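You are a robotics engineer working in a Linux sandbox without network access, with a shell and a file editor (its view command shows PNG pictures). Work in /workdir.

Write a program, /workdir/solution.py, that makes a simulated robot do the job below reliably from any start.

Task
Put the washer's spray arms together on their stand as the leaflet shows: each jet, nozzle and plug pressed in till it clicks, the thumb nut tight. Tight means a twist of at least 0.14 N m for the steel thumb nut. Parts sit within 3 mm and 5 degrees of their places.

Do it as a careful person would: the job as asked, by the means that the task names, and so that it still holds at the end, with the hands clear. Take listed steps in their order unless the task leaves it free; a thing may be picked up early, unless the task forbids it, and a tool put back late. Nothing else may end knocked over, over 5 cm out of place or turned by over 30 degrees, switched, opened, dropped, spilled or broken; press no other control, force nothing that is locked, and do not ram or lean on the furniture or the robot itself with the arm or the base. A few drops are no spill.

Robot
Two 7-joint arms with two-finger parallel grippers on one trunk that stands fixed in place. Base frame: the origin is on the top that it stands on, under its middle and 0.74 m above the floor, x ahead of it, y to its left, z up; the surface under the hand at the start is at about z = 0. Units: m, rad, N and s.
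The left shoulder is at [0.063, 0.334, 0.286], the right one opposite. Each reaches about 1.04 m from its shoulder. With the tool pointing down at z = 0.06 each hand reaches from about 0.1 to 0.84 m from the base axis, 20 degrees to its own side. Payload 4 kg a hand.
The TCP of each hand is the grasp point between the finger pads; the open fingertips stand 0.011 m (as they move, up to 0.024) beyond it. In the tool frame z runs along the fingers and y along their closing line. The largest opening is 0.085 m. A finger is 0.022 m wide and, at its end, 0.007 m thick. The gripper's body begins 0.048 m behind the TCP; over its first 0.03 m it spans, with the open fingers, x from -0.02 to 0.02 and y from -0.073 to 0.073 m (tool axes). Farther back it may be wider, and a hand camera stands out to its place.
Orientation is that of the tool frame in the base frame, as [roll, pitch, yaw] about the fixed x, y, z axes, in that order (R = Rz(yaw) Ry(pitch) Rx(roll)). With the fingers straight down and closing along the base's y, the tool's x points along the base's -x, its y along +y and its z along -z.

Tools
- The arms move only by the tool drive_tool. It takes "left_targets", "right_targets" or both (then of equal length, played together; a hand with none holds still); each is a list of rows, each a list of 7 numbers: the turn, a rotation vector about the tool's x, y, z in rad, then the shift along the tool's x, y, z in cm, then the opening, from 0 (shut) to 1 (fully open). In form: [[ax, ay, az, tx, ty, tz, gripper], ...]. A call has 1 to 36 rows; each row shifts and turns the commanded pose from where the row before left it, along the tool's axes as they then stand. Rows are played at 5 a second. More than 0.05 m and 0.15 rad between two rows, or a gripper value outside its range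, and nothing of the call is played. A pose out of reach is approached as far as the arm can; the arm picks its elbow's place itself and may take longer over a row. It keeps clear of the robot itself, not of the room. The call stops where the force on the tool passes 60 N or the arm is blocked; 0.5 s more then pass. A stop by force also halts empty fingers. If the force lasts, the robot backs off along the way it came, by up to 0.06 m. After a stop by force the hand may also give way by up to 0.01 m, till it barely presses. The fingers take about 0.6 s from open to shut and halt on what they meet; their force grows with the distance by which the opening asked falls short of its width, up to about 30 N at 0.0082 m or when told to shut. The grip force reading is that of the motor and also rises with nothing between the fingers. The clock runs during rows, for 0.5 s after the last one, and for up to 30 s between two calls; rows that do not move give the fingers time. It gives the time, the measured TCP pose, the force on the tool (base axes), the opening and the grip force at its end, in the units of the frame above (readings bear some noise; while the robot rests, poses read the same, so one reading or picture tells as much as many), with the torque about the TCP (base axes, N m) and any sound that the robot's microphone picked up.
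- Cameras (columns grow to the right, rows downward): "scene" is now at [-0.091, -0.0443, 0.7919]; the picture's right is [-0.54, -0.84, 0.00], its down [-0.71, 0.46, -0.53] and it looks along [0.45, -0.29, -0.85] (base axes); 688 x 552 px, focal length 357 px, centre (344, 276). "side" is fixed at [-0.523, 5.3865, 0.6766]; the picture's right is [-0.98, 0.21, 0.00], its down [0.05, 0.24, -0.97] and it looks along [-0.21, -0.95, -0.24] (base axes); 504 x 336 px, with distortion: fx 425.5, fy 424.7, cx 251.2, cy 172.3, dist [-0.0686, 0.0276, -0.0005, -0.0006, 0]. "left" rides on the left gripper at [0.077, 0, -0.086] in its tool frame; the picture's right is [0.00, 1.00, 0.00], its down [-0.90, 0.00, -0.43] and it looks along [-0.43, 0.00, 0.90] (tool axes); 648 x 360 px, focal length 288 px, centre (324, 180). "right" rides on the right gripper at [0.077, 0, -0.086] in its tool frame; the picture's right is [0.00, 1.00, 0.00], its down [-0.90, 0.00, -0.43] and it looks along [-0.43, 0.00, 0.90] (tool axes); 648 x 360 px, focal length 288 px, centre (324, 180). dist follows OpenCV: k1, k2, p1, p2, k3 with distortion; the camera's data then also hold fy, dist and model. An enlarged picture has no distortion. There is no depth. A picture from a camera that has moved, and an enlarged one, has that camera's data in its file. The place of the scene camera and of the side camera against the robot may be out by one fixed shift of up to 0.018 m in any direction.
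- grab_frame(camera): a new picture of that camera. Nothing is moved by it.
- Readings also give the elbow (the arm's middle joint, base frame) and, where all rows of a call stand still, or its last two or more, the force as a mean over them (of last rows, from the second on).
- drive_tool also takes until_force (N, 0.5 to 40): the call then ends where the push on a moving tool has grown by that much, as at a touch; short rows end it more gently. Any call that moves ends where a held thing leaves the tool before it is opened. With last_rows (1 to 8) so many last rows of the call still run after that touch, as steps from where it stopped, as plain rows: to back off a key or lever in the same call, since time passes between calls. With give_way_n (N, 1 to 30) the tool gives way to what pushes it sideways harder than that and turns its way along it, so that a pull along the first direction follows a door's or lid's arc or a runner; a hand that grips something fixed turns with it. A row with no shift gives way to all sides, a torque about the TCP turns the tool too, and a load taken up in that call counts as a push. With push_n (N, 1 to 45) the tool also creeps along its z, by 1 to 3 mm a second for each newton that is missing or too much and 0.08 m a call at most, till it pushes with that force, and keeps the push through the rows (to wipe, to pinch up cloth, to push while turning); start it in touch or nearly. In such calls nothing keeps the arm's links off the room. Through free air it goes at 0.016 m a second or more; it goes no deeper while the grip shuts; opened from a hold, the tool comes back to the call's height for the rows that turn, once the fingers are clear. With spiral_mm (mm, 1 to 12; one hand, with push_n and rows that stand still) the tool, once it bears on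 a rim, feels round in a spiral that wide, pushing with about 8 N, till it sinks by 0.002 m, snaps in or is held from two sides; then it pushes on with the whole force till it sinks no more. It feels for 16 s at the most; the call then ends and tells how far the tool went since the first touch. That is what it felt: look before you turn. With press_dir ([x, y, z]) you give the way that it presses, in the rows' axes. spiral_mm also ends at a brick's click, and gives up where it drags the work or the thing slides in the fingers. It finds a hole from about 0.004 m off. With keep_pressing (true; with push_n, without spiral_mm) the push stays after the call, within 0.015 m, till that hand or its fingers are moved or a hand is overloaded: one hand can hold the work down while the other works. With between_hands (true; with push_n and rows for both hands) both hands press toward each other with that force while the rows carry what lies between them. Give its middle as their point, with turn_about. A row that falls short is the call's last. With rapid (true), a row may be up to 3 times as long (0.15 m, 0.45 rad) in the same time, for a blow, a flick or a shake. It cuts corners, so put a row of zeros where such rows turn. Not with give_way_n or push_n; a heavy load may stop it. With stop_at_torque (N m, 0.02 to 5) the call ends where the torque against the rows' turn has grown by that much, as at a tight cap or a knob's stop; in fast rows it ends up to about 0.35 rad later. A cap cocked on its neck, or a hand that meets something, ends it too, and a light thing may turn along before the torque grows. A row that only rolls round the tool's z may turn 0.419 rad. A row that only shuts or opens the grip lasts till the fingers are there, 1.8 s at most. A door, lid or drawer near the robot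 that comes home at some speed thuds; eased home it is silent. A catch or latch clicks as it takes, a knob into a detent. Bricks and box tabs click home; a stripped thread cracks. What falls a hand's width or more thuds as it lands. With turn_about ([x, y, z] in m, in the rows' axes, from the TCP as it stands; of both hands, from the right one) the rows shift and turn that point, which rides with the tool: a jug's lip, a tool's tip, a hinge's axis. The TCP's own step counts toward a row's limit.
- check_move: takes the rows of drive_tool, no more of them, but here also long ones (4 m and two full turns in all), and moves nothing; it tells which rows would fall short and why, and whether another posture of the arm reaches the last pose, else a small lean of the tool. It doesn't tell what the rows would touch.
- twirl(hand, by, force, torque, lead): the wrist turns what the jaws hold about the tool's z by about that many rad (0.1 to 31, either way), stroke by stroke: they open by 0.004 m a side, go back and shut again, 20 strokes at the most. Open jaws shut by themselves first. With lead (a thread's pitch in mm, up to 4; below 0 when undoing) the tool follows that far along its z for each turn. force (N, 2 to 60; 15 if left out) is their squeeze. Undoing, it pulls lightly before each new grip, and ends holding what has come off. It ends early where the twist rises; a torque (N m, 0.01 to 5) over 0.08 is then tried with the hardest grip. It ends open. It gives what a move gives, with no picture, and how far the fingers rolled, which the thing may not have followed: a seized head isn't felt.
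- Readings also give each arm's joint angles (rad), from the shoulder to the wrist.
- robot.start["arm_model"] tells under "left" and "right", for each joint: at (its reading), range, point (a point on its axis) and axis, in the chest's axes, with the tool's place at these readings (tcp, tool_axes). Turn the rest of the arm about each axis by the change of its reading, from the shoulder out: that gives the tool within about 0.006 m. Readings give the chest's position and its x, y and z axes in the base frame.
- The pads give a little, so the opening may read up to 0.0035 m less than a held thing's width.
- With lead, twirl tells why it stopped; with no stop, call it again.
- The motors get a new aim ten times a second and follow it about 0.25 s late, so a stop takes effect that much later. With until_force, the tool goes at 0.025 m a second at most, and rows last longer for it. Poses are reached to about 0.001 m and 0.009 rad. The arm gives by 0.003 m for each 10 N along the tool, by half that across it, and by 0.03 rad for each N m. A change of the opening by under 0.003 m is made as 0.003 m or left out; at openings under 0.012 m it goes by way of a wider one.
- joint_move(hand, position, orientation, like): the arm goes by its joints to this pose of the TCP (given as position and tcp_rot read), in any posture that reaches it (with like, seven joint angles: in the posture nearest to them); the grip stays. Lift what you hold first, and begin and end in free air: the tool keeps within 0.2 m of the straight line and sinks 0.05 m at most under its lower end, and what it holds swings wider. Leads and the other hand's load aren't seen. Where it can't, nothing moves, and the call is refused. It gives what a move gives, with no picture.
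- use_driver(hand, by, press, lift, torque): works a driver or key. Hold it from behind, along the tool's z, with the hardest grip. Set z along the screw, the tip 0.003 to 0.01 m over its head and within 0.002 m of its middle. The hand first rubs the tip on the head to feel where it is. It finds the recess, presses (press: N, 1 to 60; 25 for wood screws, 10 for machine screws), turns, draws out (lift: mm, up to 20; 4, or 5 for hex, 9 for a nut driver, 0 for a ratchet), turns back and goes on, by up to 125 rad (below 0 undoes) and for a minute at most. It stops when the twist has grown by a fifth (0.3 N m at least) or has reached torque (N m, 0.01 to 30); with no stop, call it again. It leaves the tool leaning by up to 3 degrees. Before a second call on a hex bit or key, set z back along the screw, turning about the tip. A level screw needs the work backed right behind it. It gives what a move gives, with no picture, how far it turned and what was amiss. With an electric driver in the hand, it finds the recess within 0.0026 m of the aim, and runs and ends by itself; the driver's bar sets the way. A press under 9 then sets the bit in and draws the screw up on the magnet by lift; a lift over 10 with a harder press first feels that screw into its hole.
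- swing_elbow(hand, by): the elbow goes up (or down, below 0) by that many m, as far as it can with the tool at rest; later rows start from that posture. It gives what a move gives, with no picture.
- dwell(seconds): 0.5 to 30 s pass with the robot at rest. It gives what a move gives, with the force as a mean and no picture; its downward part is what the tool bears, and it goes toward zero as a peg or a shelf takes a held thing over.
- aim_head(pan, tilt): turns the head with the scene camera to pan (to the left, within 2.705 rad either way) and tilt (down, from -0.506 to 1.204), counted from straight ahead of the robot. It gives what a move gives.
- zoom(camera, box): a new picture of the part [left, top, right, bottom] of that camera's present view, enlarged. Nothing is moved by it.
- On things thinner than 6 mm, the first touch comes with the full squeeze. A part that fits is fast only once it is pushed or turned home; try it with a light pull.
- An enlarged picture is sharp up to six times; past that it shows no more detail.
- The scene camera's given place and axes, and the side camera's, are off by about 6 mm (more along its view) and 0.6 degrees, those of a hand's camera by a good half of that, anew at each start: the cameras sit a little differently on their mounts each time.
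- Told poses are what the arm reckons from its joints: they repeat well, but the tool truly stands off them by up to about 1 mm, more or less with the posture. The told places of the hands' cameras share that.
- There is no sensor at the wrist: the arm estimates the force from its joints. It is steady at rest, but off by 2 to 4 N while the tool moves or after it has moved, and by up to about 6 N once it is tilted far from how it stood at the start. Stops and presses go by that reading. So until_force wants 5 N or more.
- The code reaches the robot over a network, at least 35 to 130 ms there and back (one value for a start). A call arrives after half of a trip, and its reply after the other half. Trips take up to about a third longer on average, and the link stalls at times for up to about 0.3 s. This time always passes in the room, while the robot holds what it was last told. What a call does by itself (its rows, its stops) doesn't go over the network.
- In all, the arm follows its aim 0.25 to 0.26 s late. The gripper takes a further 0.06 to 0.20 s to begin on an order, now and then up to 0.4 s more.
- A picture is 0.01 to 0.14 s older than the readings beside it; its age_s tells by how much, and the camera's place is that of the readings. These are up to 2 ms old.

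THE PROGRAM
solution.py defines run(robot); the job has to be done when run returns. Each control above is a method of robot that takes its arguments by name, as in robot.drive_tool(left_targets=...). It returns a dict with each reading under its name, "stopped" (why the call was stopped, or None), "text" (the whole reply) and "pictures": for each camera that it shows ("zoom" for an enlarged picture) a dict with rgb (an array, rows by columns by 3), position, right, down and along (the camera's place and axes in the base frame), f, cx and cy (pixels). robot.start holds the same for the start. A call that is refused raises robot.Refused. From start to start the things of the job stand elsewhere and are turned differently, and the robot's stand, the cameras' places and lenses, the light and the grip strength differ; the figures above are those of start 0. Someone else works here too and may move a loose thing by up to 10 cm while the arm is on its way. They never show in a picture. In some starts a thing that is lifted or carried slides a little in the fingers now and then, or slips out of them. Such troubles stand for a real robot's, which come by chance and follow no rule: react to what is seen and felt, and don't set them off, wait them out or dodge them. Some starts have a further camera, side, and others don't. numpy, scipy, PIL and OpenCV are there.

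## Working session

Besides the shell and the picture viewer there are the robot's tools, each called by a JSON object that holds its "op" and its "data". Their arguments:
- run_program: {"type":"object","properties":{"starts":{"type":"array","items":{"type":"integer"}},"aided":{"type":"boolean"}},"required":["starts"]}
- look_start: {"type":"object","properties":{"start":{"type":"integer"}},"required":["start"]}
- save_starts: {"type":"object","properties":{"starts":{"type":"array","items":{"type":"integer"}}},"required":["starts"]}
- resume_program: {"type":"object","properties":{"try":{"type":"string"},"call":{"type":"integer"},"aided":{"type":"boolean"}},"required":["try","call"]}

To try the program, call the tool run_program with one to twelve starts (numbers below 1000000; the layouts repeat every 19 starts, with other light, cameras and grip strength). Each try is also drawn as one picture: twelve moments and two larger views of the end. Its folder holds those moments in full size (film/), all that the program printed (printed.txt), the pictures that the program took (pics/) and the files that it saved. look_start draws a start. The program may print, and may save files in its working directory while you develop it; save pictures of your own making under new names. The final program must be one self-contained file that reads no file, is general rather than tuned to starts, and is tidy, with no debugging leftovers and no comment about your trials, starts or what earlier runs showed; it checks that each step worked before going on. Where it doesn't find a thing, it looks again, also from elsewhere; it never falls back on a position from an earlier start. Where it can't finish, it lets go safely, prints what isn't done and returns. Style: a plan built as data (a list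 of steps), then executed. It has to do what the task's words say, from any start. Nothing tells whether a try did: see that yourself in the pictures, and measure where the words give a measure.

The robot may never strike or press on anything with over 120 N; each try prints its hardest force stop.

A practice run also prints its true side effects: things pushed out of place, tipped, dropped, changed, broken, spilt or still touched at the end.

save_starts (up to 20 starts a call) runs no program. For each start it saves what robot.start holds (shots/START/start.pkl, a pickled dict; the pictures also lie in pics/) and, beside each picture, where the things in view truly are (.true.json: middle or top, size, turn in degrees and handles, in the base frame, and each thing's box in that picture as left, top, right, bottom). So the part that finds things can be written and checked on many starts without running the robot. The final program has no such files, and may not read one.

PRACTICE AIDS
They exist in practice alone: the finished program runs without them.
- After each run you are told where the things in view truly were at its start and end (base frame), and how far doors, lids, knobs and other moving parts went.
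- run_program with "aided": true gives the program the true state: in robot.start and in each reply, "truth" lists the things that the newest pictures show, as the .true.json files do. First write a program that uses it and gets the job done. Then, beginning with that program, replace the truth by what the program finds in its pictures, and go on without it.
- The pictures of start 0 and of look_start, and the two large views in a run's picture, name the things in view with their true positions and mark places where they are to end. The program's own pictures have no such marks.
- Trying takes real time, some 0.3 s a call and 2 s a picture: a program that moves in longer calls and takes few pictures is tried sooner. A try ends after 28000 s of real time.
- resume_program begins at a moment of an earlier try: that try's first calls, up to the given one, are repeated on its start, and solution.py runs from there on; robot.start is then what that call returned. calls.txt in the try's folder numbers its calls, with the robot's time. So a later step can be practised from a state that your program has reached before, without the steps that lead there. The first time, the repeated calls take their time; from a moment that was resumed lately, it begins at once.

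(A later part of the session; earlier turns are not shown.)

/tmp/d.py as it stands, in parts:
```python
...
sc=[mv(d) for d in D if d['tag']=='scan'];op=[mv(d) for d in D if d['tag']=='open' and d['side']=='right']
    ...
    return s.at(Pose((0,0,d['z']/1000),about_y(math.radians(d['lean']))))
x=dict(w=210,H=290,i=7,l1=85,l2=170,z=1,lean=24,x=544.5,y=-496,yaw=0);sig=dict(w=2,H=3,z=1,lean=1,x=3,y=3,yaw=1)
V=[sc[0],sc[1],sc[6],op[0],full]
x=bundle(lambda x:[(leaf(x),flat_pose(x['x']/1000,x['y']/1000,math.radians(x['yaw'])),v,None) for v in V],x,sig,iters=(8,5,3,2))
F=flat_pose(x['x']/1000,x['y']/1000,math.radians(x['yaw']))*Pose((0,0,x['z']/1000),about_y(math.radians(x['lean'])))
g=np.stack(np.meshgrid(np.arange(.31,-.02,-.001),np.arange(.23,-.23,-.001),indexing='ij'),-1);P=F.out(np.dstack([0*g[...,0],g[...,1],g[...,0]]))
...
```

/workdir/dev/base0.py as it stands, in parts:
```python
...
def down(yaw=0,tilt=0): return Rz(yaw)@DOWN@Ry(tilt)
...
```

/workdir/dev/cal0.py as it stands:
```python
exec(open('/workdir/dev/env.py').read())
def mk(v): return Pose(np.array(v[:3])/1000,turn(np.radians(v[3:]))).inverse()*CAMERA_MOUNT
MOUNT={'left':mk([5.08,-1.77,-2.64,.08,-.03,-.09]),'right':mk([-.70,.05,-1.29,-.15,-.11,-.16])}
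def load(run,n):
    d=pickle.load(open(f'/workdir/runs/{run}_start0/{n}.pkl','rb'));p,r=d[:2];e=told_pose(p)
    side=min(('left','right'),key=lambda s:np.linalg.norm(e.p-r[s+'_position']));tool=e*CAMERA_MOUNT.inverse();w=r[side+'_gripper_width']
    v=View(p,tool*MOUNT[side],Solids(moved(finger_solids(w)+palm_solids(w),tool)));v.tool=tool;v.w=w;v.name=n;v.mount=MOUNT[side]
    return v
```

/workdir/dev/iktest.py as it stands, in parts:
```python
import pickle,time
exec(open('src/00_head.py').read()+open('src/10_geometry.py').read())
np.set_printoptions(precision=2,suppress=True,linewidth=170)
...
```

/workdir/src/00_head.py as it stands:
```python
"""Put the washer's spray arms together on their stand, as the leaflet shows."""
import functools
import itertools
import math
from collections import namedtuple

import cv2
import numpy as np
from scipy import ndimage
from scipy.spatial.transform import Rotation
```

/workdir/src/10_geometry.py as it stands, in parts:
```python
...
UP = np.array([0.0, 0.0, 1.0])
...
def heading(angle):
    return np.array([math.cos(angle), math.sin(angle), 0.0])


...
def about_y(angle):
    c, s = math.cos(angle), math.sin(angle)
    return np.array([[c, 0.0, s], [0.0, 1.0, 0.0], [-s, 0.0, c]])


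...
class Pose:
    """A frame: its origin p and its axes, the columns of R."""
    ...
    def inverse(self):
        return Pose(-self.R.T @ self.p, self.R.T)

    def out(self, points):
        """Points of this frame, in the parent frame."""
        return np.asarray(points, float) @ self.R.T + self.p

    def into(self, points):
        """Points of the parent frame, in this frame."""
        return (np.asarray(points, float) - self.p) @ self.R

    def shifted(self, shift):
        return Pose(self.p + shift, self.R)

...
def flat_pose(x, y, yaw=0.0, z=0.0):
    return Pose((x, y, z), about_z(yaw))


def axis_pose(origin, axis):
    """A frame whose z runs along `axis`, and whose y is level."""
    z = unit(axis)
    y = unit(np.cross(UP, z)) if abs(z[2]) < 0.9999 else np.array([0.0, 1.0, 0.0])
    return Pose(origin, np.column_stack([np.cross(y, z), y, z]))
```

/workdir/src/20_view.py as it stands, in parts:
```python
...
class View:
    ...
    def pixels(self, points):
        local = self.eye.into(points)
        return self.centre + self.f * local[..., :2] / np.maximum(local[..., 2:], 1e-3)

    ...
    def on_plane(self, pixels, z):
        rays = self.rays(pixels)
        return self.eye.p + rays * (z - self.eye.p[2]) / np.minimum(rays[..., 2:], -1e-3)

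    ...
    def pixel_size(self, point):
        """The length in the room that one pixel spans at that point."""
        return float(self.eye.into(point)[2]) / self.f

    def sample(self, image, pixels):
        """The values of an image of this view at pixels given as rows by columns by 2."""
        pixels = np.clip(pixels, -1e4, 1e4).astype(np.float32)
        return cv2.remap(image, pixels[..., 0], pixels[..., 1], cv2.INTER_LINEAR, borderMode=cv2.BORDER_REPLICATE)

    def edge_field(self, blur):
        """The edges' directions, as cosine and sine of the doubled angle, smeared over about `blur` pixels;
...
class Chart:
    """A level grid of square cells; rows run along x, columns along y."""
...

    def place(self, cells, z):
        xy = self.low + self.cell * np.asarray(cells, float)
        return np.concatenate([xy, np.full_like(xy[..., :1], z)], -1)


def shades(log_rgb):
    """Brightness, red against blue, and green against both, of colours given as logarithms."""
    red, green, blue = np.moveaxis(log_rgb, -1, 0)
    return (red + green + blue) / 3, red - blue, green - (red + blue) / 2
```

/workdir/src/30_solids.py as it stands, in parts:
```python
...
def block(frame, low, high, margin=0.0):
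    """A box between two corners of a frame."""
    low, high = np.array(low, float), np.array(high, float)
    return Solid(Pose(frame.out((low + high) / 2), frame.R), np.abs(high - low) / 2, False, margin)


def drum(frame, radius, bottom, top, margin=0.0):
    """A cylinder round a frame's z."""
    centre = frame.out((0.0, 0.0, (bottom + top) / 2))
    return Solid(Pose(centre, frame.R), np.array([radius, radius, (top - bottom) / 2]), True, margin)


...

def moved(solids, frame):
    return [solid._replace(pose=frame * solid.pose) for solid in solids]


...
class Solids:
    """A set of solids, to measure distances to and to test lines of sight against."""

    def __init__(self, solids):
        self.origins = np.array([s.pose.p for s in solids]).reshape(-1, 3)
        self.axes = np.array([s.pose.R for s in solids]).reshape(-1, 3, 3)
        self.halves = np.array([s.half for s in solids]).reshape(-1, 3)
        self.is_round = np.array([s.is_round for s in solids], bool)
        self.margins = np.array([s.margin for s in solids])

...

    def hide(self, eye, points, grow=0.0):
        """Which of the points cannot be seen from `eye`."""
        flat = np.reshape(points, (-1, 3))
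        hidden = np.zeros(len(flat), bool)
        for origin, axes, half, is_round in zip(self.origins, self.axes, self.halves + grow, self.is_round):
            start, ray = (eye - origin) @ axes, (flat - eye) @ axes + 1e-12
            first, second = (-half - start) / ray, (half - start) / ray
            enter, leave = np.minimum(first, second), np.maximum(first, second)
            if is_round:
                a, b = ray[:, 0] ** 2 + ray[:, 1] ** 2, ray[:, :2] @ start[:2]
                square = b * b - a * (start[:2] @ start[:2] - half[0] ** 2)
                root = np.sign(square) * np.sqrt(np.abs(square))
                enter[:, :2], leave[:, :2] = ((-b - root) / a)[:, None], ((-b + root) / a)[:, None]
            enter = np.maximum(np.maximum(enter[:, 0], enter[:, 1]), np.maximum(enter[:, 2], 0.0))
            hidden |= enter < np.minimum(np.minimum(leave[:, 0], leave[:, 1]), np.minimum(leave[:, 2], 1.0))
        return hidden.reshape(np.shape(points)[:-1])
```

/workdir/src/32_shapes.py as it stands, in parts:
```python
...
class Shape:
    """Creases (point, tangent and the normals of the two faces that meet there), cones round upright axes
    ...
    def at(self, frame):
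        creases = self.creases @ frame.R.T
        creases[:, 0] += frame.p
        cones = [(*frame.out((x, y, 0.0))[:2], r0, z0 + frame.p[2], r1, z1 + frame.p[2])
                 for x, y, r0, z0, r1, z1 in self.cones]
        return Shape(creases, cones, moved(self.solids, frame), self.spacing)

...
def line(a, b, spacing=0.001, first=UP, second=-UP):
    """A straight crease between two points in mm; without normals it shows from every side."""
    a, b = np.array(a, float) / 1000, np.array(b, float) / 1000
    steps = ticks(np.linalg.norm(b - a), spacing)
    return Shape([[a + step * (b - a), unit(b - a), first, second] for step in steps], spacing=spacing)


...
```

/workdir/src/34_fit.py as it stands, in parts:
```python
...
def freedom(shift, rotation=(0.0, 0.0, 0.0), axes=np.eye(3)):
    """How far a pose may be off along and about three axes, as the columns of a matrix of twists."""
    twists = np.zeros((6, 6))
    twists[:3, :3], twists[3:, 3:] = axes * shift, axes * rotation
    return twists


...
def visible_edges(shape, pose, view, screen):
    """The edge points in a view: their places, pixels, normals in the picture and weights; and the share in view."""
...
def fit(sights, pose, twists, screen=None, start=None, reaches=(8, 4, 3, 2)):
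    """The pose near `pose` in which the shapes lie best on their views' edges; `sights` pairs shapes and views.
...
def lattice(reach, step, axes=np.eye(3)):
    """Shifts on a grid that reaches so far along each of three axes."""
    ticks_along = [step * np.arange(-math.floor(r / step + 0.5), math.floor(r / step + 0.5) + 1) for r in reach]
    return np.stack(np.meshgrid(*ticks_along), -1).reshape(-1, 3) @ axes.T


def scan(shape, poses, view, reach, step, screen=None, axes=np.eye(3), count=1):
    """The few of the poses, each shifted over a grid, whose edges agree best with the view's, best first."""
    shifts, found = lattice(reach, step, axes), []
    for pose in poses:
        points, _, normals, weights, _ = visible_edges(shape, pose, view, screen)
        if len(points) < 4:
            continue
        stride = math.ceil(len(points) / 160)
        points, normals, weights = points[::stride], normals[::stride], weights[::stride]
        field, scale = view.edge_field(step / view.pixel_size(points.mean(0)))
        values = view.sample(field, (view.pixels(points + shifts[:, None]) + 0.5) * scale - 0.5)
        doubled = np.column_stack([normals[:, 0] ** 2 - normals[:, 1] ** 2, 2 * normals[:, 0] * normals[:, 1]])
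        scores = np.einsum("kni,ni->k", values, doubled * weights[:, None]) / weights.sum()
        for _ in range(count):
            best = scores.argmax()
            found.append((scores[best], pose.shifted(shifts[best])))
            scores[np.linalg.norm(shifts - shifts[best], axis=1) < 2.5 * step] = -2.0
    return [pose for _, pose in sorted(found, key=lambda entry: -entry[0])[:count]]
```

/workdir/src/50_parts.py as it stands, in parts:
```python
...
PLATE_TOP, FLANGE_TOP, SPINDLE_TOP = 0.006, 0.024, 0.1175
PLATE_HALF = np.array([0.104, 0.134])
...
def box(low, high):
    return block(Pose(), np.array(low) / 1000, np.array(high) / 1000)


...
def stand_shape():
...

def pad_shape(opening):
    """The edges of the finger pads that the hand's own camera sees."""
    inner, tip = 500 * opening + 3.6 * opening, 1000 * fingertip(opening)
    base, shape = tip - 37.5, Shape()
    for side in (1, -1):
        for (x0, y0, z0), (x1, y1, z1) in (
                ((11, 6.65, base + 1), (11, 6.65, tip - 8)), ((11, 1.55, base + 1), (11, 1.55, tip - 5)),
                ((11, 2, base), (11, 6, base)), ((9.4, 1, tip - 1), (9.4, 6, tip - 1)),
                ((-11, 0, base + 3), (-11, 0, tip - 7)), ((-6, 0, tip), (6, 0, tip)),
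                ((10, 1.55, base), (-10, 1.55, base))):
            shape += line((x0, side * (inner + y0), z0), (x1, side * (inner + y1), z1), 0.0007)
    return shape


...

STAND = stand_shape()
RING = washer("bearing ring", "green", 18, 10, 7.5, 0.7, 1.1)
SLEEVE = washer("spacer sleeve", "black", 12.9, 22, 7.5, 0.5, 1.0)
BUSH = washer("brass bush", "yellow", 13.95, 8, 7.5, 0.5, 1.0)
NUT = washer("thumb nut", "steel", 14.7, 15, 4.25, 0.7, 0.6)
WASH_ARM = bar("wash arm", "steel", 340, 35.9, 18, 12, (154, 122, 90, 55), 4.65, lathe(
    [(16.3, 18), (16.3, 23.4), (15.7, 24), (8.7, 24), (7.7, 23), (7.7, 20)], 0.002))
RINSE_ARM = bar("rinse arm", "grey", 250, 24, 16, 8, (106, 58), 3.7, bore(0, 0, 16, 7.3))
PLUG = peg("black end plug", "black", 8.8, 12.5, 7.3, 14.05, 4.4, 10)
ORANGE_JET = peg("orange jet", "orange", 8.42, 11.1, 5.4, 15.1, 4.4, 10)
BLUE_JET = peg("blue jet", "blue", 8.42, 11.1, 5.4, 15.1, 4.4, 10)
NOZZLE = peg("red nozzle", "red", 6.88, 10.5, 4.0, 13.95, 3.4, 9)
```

View /workdir/pics/m.png

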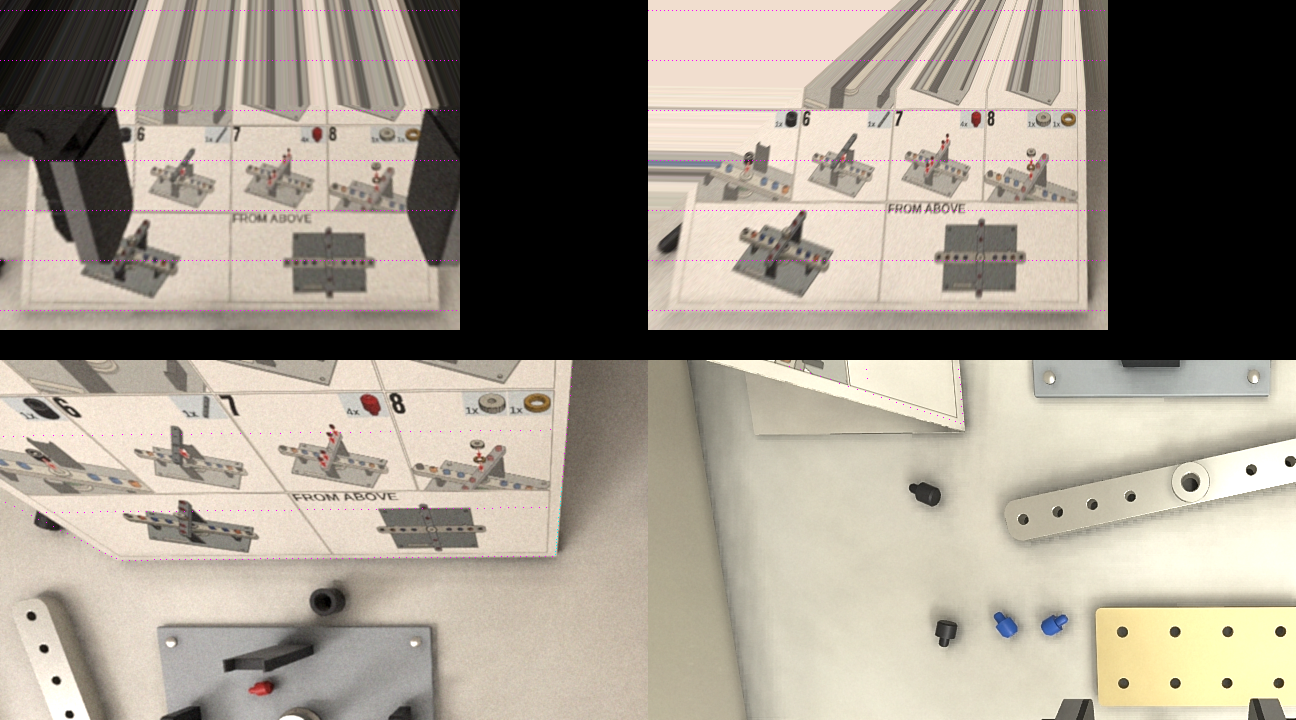

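```bash
cd /workdir && python3 - <<'P'
s=open('/tmp/d.py').read()
s=s.replace("x=dict(w=210,H=290,i=7,l1=85,l2=170,z=1,lean=24,x=544.5,y=-496,yaw=0);sig=dict(w=2,H=3,z=1,lean=1,x=3,y=3,yaw=1)",
"""def rect(v,lean):
    F=flat_pose(.5445,-.496)*Pose((0,0,0),about_y(math.radians(lean)));g=np.stack(np.meshgrid(np.arange(.17,.01,-.001),np.arange(.08,-.15,-.001),indexing='ij'),-1)
    im=v.sample(v.rgb,v.pixels(F.out(np.dstack([0*g[...,0],g[...,1],g[...,0]])))).mean(2);im=im-cv2.GaussianBlur(im,(0,0),8);return im/im.std()
print([(l,round(float((rect(full,l)*rect(sc[0],l)).mean()),2)) for l in range(10,34,2)])
best=max(np.arange(10,34,.5),key=lambda l:(rect(full,l)*rect(sc[0],l)).mean());print(best)
x=dict(w=210,H=280,i=7,l1=90,l2=175,z=1,lean=best,x=544.5,y=-496,yaw=0);sig=dict(w=2,H=3,z=1,lean=1,x=3,y=3,yaw=1,l1=8,l2=8)""").replace("iters=(8,5,3,2)","iters=(12,8,5,3,2)")
open('/tmp/d.py','w').write(s)
P
python3 /tmp/d.py
```

```text
[(10, 0.0), (12, 0.02), (14, 0.1), (16, 0.11), (18, 0.09), (20, 0.14), (22, 0.15), (24, 0.25), (26, 0.43), (28, 0.78), (30, 0.49), (32, 0.21)]
28.5
w=211.17(0.09) H=280.00(3.00) z=6.15(0.23) lean=30.55(0.13) x=544.24(0.09) y=-495.45(0.10) yaw=0.41(0.02) l1=92.46(0.21) l2=167.55(0.32) | rms 0.33 sup 0.72
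```

View /workdir/pics/m.png

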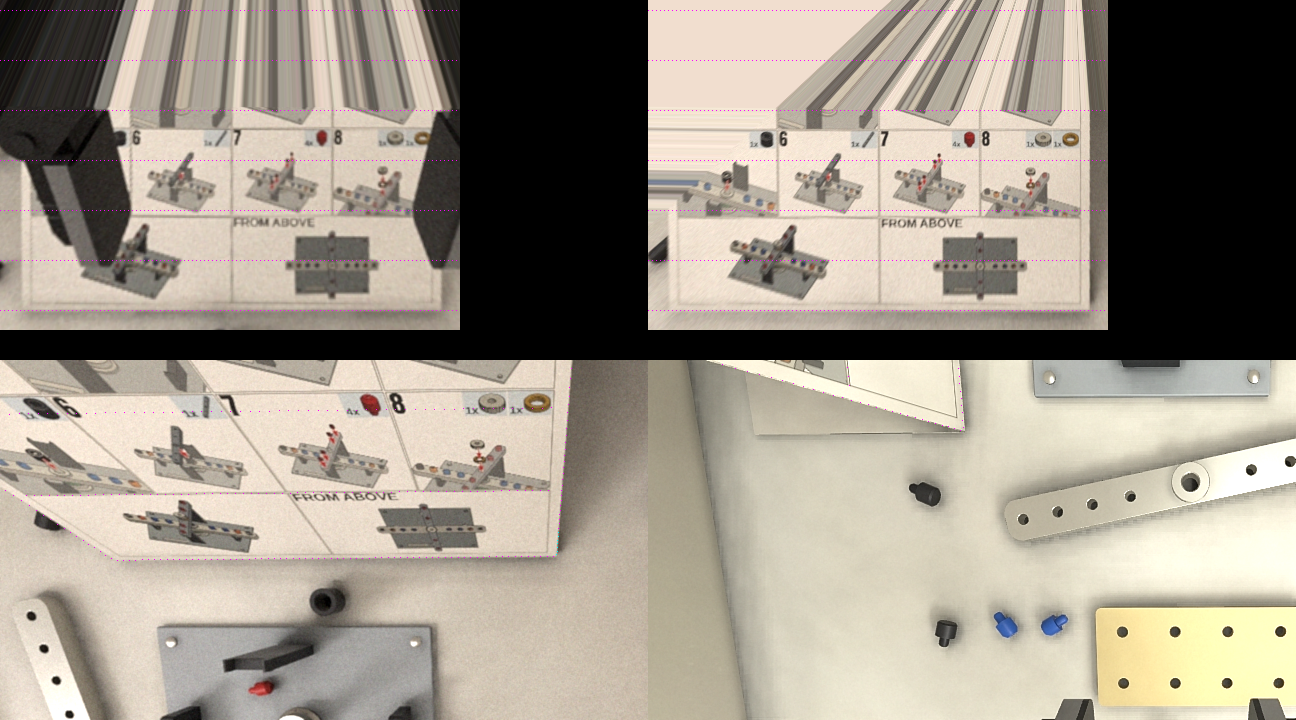

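```bash
cd /workdir && python3 - <<'P'
s=open('src/30_solids.py').read()
a=s.index('    def hide(self')
s=s[:a]+'''    def hide(self, eye, points, grow=0.0):
        """Which of the points cannot be seen from `eye`."""
        rays = np.reshape(points, (-1, 3)) - eye
        hidden = np.zeros(len(rays), bool)
        offsets, sizes = self.origins - eye, np.linalg.norm(self.halves, axis=1) + abs(grow)
        shares = np.clip(offsets @ rays.T / np.sum(rays * rays, 1), 0.0, 1.0)
        misses = np.sum(offsets * offsets, 1)[:, None] - shares * (2 * offsets @ rays.T - shares * np.sum(rays * rays, 1))
        for index in np.flatnonzero((misses < sizes[:, None] ** 2).any(1)):
            axes, half = self.axes[index], self.halves[index] + grow
            start, ray = -offsets[index] @ axes, rays @ axes + 1e-12
            first, second = (-half - start) / ray, (half - start) / ray
            enter, leave = np.minimum(first, second), np.maximum(first, second)
            if self.is_round[index]:
                a, b = ray[:, 0] ** 2 + ray[:, 1] ** 2, ray[:, :2] @ start[:2]
                square = b * b - a * (start[:2] @ start[:2] - half[0] ** 2)
                root = np.sign(square) * np.sqrt(np.abs(square))
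                enter[:, :2], leave[:, :2] = ((-b - root) / a)[:, None], ((-b + root) / a)[:, None]
            enter = np.maximum(np.maximum(enter[:, 0], enter[:, 1]), np.maximum(enter[:, 2], 0.0))
            hidden |= enter < np.minimum(np.minimum(leave[:, 0], leave[:, 1]), np.minimum(leave[:, 2], 1.0))
        return hidden.reshape(np.shape(points)[:-1])
'''
s=s.replace('''def moved(solids, frame):
    return [solid._replace(pose=frame * solid.pose) for solid in solids]
''','''def moved(solids, frame, margin=0.0):
    return [solid._replace(pose=frame * solid.pose, margin=solid.margin + margin) for solid in solids]


def corners(solid):
    """Points whose convex hull is the solid."""
    if solid.is_round:
        rim = [(math.cos(a), math.sin(a)) for a in np.arange(16) * math.pi / 8]
    else:
        rim = list(itertools.product((-1, 1), repeat=2))
    return solid.pose.out(np.array([(x, y, z) for x, y in rim for z in (-1, 1)]) * solid.half)
''')
s=s.replace('''    def __init__(self, solids):
        self.origins''','''    def __init__(self, solids):
        self.members = list(solids)
        self.origins''')
open('src/30_solids.py','w').write(s)

s=open('src/20_view.py').read()
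s=s.replace('''    def sample(self, image, pixels):
        """The values of an image of this view at pixels given as rows by columns by 2."""
        pixels = np.clip(pixels, -1e4, 1e4).astype(np.float32)
        return cv2.remap(image, pixels[..., 0], pixels[..., 1], cv2.INTER_LINEAR, borderMode=cv2.BORDER_REPLICATE)
''','''    def sample(self, image, pixels, border=cv2.BORDER_REPLICATE):
        """The values of an image of this view at pixels given as rows by columns by 2."""
        pixels = np.clip(pixels, -1e4, 1e4).astype(np.float32)
        return cv2.remap(image, pixels[..., 0], pixels[..., 1], cv2.INTER_LINEAR, borderMode=border)

    def cover(self, solids):
        """The mask of the pixels in which any of the solids shows."""
        mask = np.zeros((self.height, self.width), np.uint8)
        for solid in solids:
            points = corners(solid)
            depths = self.eye.into(points)[:, 2] - 0.01
            ahead, behind = points[depths > 0], points[depths <= 0]
            if len(ahead):
                shares = depths[depths > 0, None] / (depths[depths > 0, None] - depths[depths <= 0])
                cuts = ahead[:, None] + shares[..., None] * (behind - ahead[:, None])
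                outline = self.pixels(np.vstack([ahead, cuts.reshape(-1, 3)]))
                cv2.fillConvexPoly(mask, cv2.convexHull(np.round(np.clip(outline, -3e4, 3e4)).astype(np.int32)), 1)
        return mask > 0

    def seen_from(self, frame, screen):
        """This view with its camera given in another frame."""
        view = copy.copy(self)
        view.eye, view.screen = frame.inverse() * self.eye, screen
        return view
''')
s=s.replace('''    def place(self, cells, z):''','''    def cells(self, points):
        return np.clip(np.round((points[..., :2] - self.low) / self.cell).astype(int), 0, np.array(self.shape) - 1)

    def place(self, cells, z):''')
open('src/20_view.py','w').write(s)

s=open('src/00_head.py').read().replace('import functools','import copy\nimport functools');open('src/00_head.py','w').write(s)

s=open('src/34_fit.py').read()
a=s.index('def scan(')
s=s[:a]+'''def scan(shape, poses, views, reach, step, screen=None, axes=np.eye(3), count=1):
    """The few of the poses, each shifted over a grid, whose edges agree best with the views', best first."""
    shifts, found = lattice(reach, step, axes), []
    for pose in poses:
        scores, total = np.zeros(len(shifts)), 1e-9
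        for view in views:
            points, _, normals, weights, _ = visible_edges(shape, pose, view, screen)
            if len(points) < 4:
                continue
            stride = math.ceil(len(points) / 200)
            points, normals, weights = points[::stride], normals[::stride], stride * weights[::stride]
            field, scale = view.edge_field(step / view.pixel_size(points.mean(0)))
            pixels = (view.pixels(points + shifts[:, None]) + 0.5) * scale - 0.5
            doubled = np.column_stack([normals[:, 0] ** 2 - normals[:, 1] ** 2, 2 * normals[:, 0] * normals[:, 1]])
            scores += np.einsum("kni,ni->k", view.sample(field, pixels, cv2.BORDER_CONSTANT), doubled * weights[:, None])
            total += weights.sum()
        for _ in range(count):
            best = scores.argmax()
            found.append((scores[best] / total, pose.shifted(shifts[best])))
            scores[np.linalg.norm(shifts - shifts[best], axis=1) < 2.5 * step] = -1e9
    return [pose for _, pose in sorted(found, key=lambda entry: -entry[0])[:count]]


def best_fit(shape, starts, views, twists, screen=None, reaches=(6, 4, 3, 2), prior=None):
    """The best supported of the fits from several starts; each is its own prior unless one is given."""
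    sights = [(shape, view) for view in views]
    fits = [fit(sights, prior or start, twists, screen, start, reaches) for start in starts]
    return max(fits, key=lambda result: result.support * min(result.seen, 0.5))
'''
open('src/34_fit.py','w').write(s)

s=open('src/50_parts.py').read()
s=s.replace('''def pad_shape(''','''def leaflet_shape():
    """The leaflet's outline and frame lines, from the middle of its foot; it leans back toward x."""
    shape = Shape()
    for (y0, z0), (y1, z1) in (
            *[((-210, z), (210, z)) for z in (0, 297)], *[((y, 0), (y, 297)) for y in (-210, 210)],
            *[((-202, z), (202, z)) for z in (93, 181)], ((0, 8), (0, 265)),
            *[((y, 93), (y, 265)) for y in (-101, 101)]):
        shape += line((0, y0, z0), (0, y1, z1), 0.008, (-1, 0, 0), (-1, 0, 0.01))
    shape.creases[:, 3] = (1.0, 0.0, 0.0)
    shape.solids = [box((0, -210, -6), (30, 210, 297))]
    shape = shape.at(Pose((0.0, 0.0, 0.006), about_y(math.radians(30.3))))
    shape.solids += [box((60, -210, 0), (193, 210, 100)), box((110, -210, 100), (193, 210, 190))]
    return shape


def pad_shape(''').replace("shape += line((0, y0, z0), (0, y1, z1), 0.008, (-1, 0, 0), (-1, 0, 0.01))\n    shape.creases[:, 3] = (1.0, 0.0, 0.0)","shape += line((0, y0, z0), (0, y1, z1), 0.008)")
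s=s.replace("STAND = stand_shape()","STAND, LEAFLET = stand_shape(), leaflet_shape()")
s+='''KINDS = (WASH_ARM, RINSE_ARM, RING, SLEEVE, BUSH, NUT, PLUG, ORANGE_JET, BLUE_JET, NOZZLE)


class Thing:
    """A part at a pose, and how well the pictures bore that out."""

    def __init__(self, kind, pose, merit=1.0):
        self.kind, self.pose, self.merit = kind, pose, merit

    @property
    def middle(self):
        return self.pose.out((0.0, 0.0, self.kind.height / 2))

    @property
    def axis(self):
        return self.pose.R[:, 2]

    @property
    def is_lying(self):
        return abs(self.axis[2]) < 0.7

    def solids(self, margin=0.0):
        return moved(self.kind.shape.solids, self.pose, margin)


def resting(kind, middle, axis, level):
    """The pose of a part that rests at a level with its middle over a point; its axis is level, up or down."""
    height = kind.radius if abs(axis[2]) < 0.7 else kind.height / 2
    return axis_pose(np.array([middle[0], middle[1], level + height]) - np.array(axis) * kind.height / 2, axis)
'''
open('src/50_parts.py','w').write(s)
P
cat > src/52_bench.py <<'P'
# ---------------------------------------------------------------- what is known of the bench

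WORK_AREA = np.array([(-0.45, -0.62), (0.4, 0.64)])
BOARD_TOP = 0.014


class Bench:
    """The stand, the work place round it (given in the stand's frame), and the parts: loose or fitted."""

    def __init__(self, stand):
        self.stand, self.leaflet = stand, None
        self.boards, self.loose, self.fitted = [], [], []
        self.chart = Chart(stand.p[:2] + WORK_AREA[0], stand.p[:2] + WORK_AREA[1], 0.003)
        self.looks, self.wood = np.zeros((2, *self.chart.shape))

    def holds(self, points, border=0.0):
        local = self.stand.into(points)[..., :2]
        return np.all((local > WORK_AREA[0] + border) & (local < WORK_AREA[1] - border), axis=-1)

    def furniture(self):
        """The walls, the next work place, the robot's mast, and the leaflet or the room in which it may stand."""
        stand = self.stand
        solids = [block(stand, (0.41, -1.0, 0.0), (0.6, 2.0, 1.5), 0.015),
                  block(stand, (-1.0, -0.8, 0.0), (0.6, -0.635, 1.5), 0.015),
                  block(stand, (0.1, 0.68, 0.0), (0.41, 1.6, 0.27), 0.015),
                  block(stand, (-0.45, 0.68, 0.0), (0.1, 1.6, 0.06), 0.015),
                  drum(Pose(), 0.062, 0.0, 0.1, 0.008),
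                  block(Pose(), (-0.12, -0.045, 0.1), (0.045, 0.045, 0.9), 0.015)]
        if self.leaflet is None:
            return solids + [block(stand, (0.12, -0.32, 0.0), (0.41, 0.32, 0.267), 0.005)]
        return solids + moved(LEAFLET.solids, self.leaflet, 0.008)

    def solids(self, without=()):
        solids = self.furniture() + self.boards + moved(STAND.solids[1:], self.stand, 0.0015)
        solids += moved(STAND.solids[:1], self.stand)
        for things, margin in ((self.loose, 0.0015), (self.fitted, 0.0003)):
            solids += [solid for thing in things if thing not in without for solid in thing.solids(margin)]
        return solids

    def shelves(self):
        """The level faces that a part may lie on, as boxes, the highest first."""
        boxes = moved(STAND.solids[:1], self.stand) + self.boards
        boxes += [thing.solids()[-1] for thing in self.loose + self.fitted if thing.kind.form == "bar"]
        return sorted(boxes, key=lambda shelf: -shelf.pose.p[2] - shelf.half[2])

    def levels_along(self, view, pixel, height):
        """Each level on which a thing may rest that shows at a pixel with a point `height` over its foot,
        with that point."""
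        found = []
        for shelf in self.shelves():
            level = shelf.pose.p[2] + shelf.half[2]
            point = view.on_plane(pixel, level + height)
            if level + height < view.eye.p[2] and np.all(np.abs(shelf.pose.into(point)[:2]) < shelf.half[:2]):
                found.append((level, point))
                if level < 0.03:
                    return found
        return found + [(0.0, view.on_plane(pixel, height))]

    def note_boards(self, view, is_wood, is_clear):
        """Add a view's wooden pixels to the chart, and box in each wooden patch."""
        pixels = view.pixels(self.chart.points(BOARD_TOP))
        for tally, mask in ((self.looks, is_clear), (self.wood, is_clear & is_wood)):
            tally += view.sample(mask.astype(np.float32), pixels, cv2.BORDER_CONSTANT)
        patches = ndimage.binary_opening(ndimage.binary_closing(self.wood > 0.6 * self.looks + 0.1), iterations=2)
        labels, count = ndimage.label(patches)
        self.boards = []
        for label in range(1, count + 1):
            cells = np.argwhere(labels == label)
            if len(cells) * self.chart.cell ** 2 > 0.0015:
                (x, y), sides, angle = cv2.minAreaRect(self.chart.place(cells, 0.0)[:, :2].astype(np.float32))
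                half = np.array(sides) / 2 + self.chart.cell / 2
                frame = flat_pose(x, y, math.radians(angle))
                self.boards.append(block(frame, (*-half, 0.0), (*half, BOARD_TOP), 0.001))

    def note(self, thing):
        """Take in a sighting: of two things at one place, the better seen one stays."""
        reach = 0.1 if thing.kind.form == "bar" else 0.013
        rivals = [known for known in self.loose if (known.kind is thing.kind and thing.kind.form == "bar") or (
            "bar" not in (known.kind.form, thing.kind.form) and np.linalg.norm(known.middle - thing.middle) < reach)]
        if all(thing.merit > rival.merit for rival in rivals):
            same = next((rival for rival in rivals if rival.kind is thing.kind), None)
            self.loose = [known for known in self.loose if known not in rivals or known is same]
            if same is None:
                self.loose.append(thing)
            else:
                same.pose, same.merit = thing.pose, thing.merit

    def of_kind(self, kind):
        return [thing for thing in self.loose if thing.kind is kind]
P
cat > src/54_detect.py <<'P'
# ---------------------------------------------------------------- finding things in pictures

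HUES = {"red": (-60, -12), "orange": (-16, 17), "yellow": (5, 50), "green": (75, 145), "blue": (160, 215)}
ACCEPTED = 0.42


def plate_places(view):
    """The likeliest places of the stand's grey-blue plate in a picture of the head's camera, with their scores."""
    chart = Chart((0.1, -0.9), (0.8, 0.9), 0.004)
    pixels = view.pixels(chart.points(PLATE_TOP))
    colours, inside = view.sample(view.log, pixels), view.holds(pixels)
    if not inside.any():
        return []
    bright, warm, _ = shades(colours - np.median(colours[inside], 0))
    plate = np.clip((-warm - 0.06) / 0.1, 0, 1) * (bright < 0.05) * (bright > -1.0) * (warm > -0.6) * inside
    beyond = (np.abs(np.stack(np.indices((91, 91)), -1) - 45) * chart.cell - PLATE_HALF).max(-1)
    within, around = beyond < 0, (beyond > 0.004) & (beyond < 0.03)
    kernel = within / within.sum() - around / around.sum()
    scores = cv2.filter2D(plate.astype(np.float32), -1, kernel.astype(np.float32), borderType=cv2.BORDER_CONSTANT)
    return [(score, chart.place(cell[::-1], 0.0)) for score, cell in peaks(scores, 30, 0.2)[:2]]


def peaks(image, radius, least):
    """The local maxima of an image over `least`, highest first, as (value, (column, row))."""
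    is_top = (image >= ndimage.maximum_filter(image, 2 * round(radius) + 1)) & (image > least)
    labels, count = ndimage.label(is_top)
    found = [(float(image[round(v), round(u)]), np.array([u, v]))
             for v, u in ndimage.center_of_mass(is_top, labels, range(1, count + 1))]
    return sorted(found, key=lambda entry: -entry[0])


class Survey:
    """One view of the bench, read for the parts that lie in it."""

    def __init__(self, view, bench):
        self.view, self.bench = view, bench
        fixed = bench.furniture() + moved(STAND.solids[1:], bench.stand) + view.screen.members
        self.known = fixed + [solid for thing in bench.fitted for solid in thing.solids()]
        ground = view.on_plane(np.stack(np.indices((view.height, view.width))[::-1], -1), 0.0)
        self.in_area = bench.holds(ground)
        self.is_clear = self.in_area & ~ndimage.binary_dilation(view.cover(self.known), iterations=2)
        self.scale = 1 / view.pixel_size(ground[view.height // 2, view.width // 2])
        table = self.is_clear & ~view.cover(bench.shelves())
        white = np.median(view.log[table if table.mean() > 0.05 else np.ones_like(table)], 0)
        self.bright, warm, green = shades(view.log - white)
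        self.hue, self.strength = np.degrees(np.arctan2(1.15 * green, warm)), np.hypot(1.15 * green, warm)

    def darkness(self, size):
        """By how much each pixel is darker than what lies round it within `size`."""
        across = 2 * round(size * self.scale / 2) + 1
        return cv2.morphologyEx(self.bright, cv2.MORPH_BLACKHAT, np.ones((across, across), np.uint8))

    def hue_between(self, low, high):
        return (self.hue - low) % 360 < high - low

    @functools.lru_cache(maxsize=8)
    def mask(self, colour):
        if colour == "black":
            return (self.strength < 0.45) & ((self.darkness(0.06) > 0.55) | (self.bright < -1.2))
        if colour == "wood":
            return (self.strength > 0.2) & (self.strength < 0.8) & self.hue_between(5, 55) & (self.bright > -0.6)
        return (self.strength > 0.45) & self.hue_between(*HUES[colour])

    def blobs(self, colour, size):
        """The pixels round which a colour gathers."""
        share = cv2.GaussianBlur((self.mask(colour) & self.is_clear).astype(np.float32), (0, 0), size * self.scale)
        return [pixel for _, pixel in peaks(share, 1.6 * size * self.scale, 0.3)[:10]]

    def holes(self):
        """The pixels of small dark spots."""
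        dark = cv2.GaussianBlur(self.darkness(0.02) * (self.strength < 0.9), (0, 0), 0.002 * self.scale)
        return [pixel for _, pixel in peaks(dark * self.is_clear, 0.008 * self.scale, 0.25)[:60]]

    def colour_match(self, thing):
        """How well a thing's outline is filled by its colour, and no more than that, from 0 to 1."""
        if thing.kind.colour in ("steel", "grey"):
            body = self.view.cover(thing.solids()) & self.is_clear
            return float(np.mean(self.strength[body] < 0.33)) if body.any() else 0.0
        body, mask = self.view.cover(thing.solids()), self.mask(thing.kind.colour)
        outside = ndimage.distance_transform_edt(~body) / self.scale
        inside, around = body & self.is_clear, (outside > 0.002) & (outside < 0.006) & self.is_clear
        if not inside.any() or not around.any():
            return 0.0
        return min(1.0, mask[inside].mean() / (0.85 if thing.kind.form == "peg" else 0.7)) * (1 - mask[around].mean())

    def judge(self, kind, starts):
        """The thing of this kind that fits best from one of these poses, with its merit."""
        result = best_fit(kind.shape, starts, [self.view], lying_freedom(kind), Solids(self.known), (4, 3, 2))
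        thing = Thing(kind, result.pose)
        thing.merit = result.support * self.colour_match(thing) * min(1.0, result.seen / 0.8)
        return thing

    def small_part(self, kind, pixel, height):
        """The best reading of a blob as a washer or peg: upright, on its head or on its side."""
        tried = []
        for level, point in self.bench.levels_along(self.view, pixel, height):
            postures = [[UP] if kind.form == "washer" else [-UP]]
            if kind.form == "peg" or kind is SLEEVE:
                postures.append([heading(a) for a in np.arange(24 if kind.form == "peg" else 12) * math.pi / 12])
            for axes in postures:
                poses = [resting(kind, point, axis, level) for axis in axes]
                reach = 0.6 * kind.radius
                tried.append(self.judge(kind, scan(kind.shape, poses, [self.view], (reach, reach, 0), 0.0012, count=2)))
        return max(tried, key=lambda thing: thing.merit)

    def bar(self, kind, holes):
        """The bar whose row of holes lies best on the dark spots, or None."""
        spots = np.array([self.view.on_plane(pixel, kind.height) for pixel in holes]).reshape(-1, 3)
        places, found = np.array(kind.holes + [0.0]), []
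        for a, b in itertools.combinations(spots, 2):
            gap = np.linalg.norm(b - a)
            for first in places[np.abs(places[None] - places[:, None] - gap).min(1) < 0.003] if gap > 0.025 else ():
                row = a + (places - first)[:, None] * (b - a) / gap
                misses = np.linalg.norm(row[:, None] - spots, axis=2).min(1)
                if np.sum(misses < 0.004) >= 3:
                    pose = flat_pose(*row[-1, :2], math.atan2(b[1] - a[1], b[0] - a[0]))
                    found.append((np.maximum(1 - misses / 0.008, 0).sum(), pose))
        starts = []
        for _, pose in sorted(found, key=lambda entry: -entry[0]):
            if len(starts) < 4 and all(np.linalg.norm(pose.p - start.p) > 0.01 for start in starts):
                starts.append(pose)
        return max((self.judge(kind, [start]) for start in starts), key=lambda thing: thing.merit, default=None)

    def take_in(self, kinds):
        """Note the boards, and all parts of these kinds."""
        bench = self.bench
        bench.note_boards(self.view, self.mask("wood"), self.is_clear)
        holes = self.holes()
        for kind in kinds:
            if kind.form == "bar":
                found = [self.bar(kind, holes)]
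            elif kind is NUT:
                shelves = self.view.cover(bench.boards + [s for t in bench.loose if t.kind.form == "bar" for s in t.solids()])
                found = [self.small_part(kind, pixel, kind.height) for pixel in holes
                         if not shelves[round(pixel[1]), round(pixel[0])]]
            else:
                found = [self.small_part(kind, pixel, kind.height / 2)
                         for pixel in self.blobs(kind.colour, (0.55 if kind.form == "peg" else 0.75) * kind.radius)]
            for thing in found:
                if thing is not None and thing.merit > ACCEPTED and bench.holds(thing.middle):
                    bench.note(thing)


def lying_freedom(kind):
    """How far the pose of a part that rests on the bench may be off a first guess."""
    return freedom((0.004, 0.004, 0.0008), (0.004, 0.004, {"washer": 0.03, "bar": 0.03, "peg": 0.2}[kind.form]))
P
```

```text
(no output)
```

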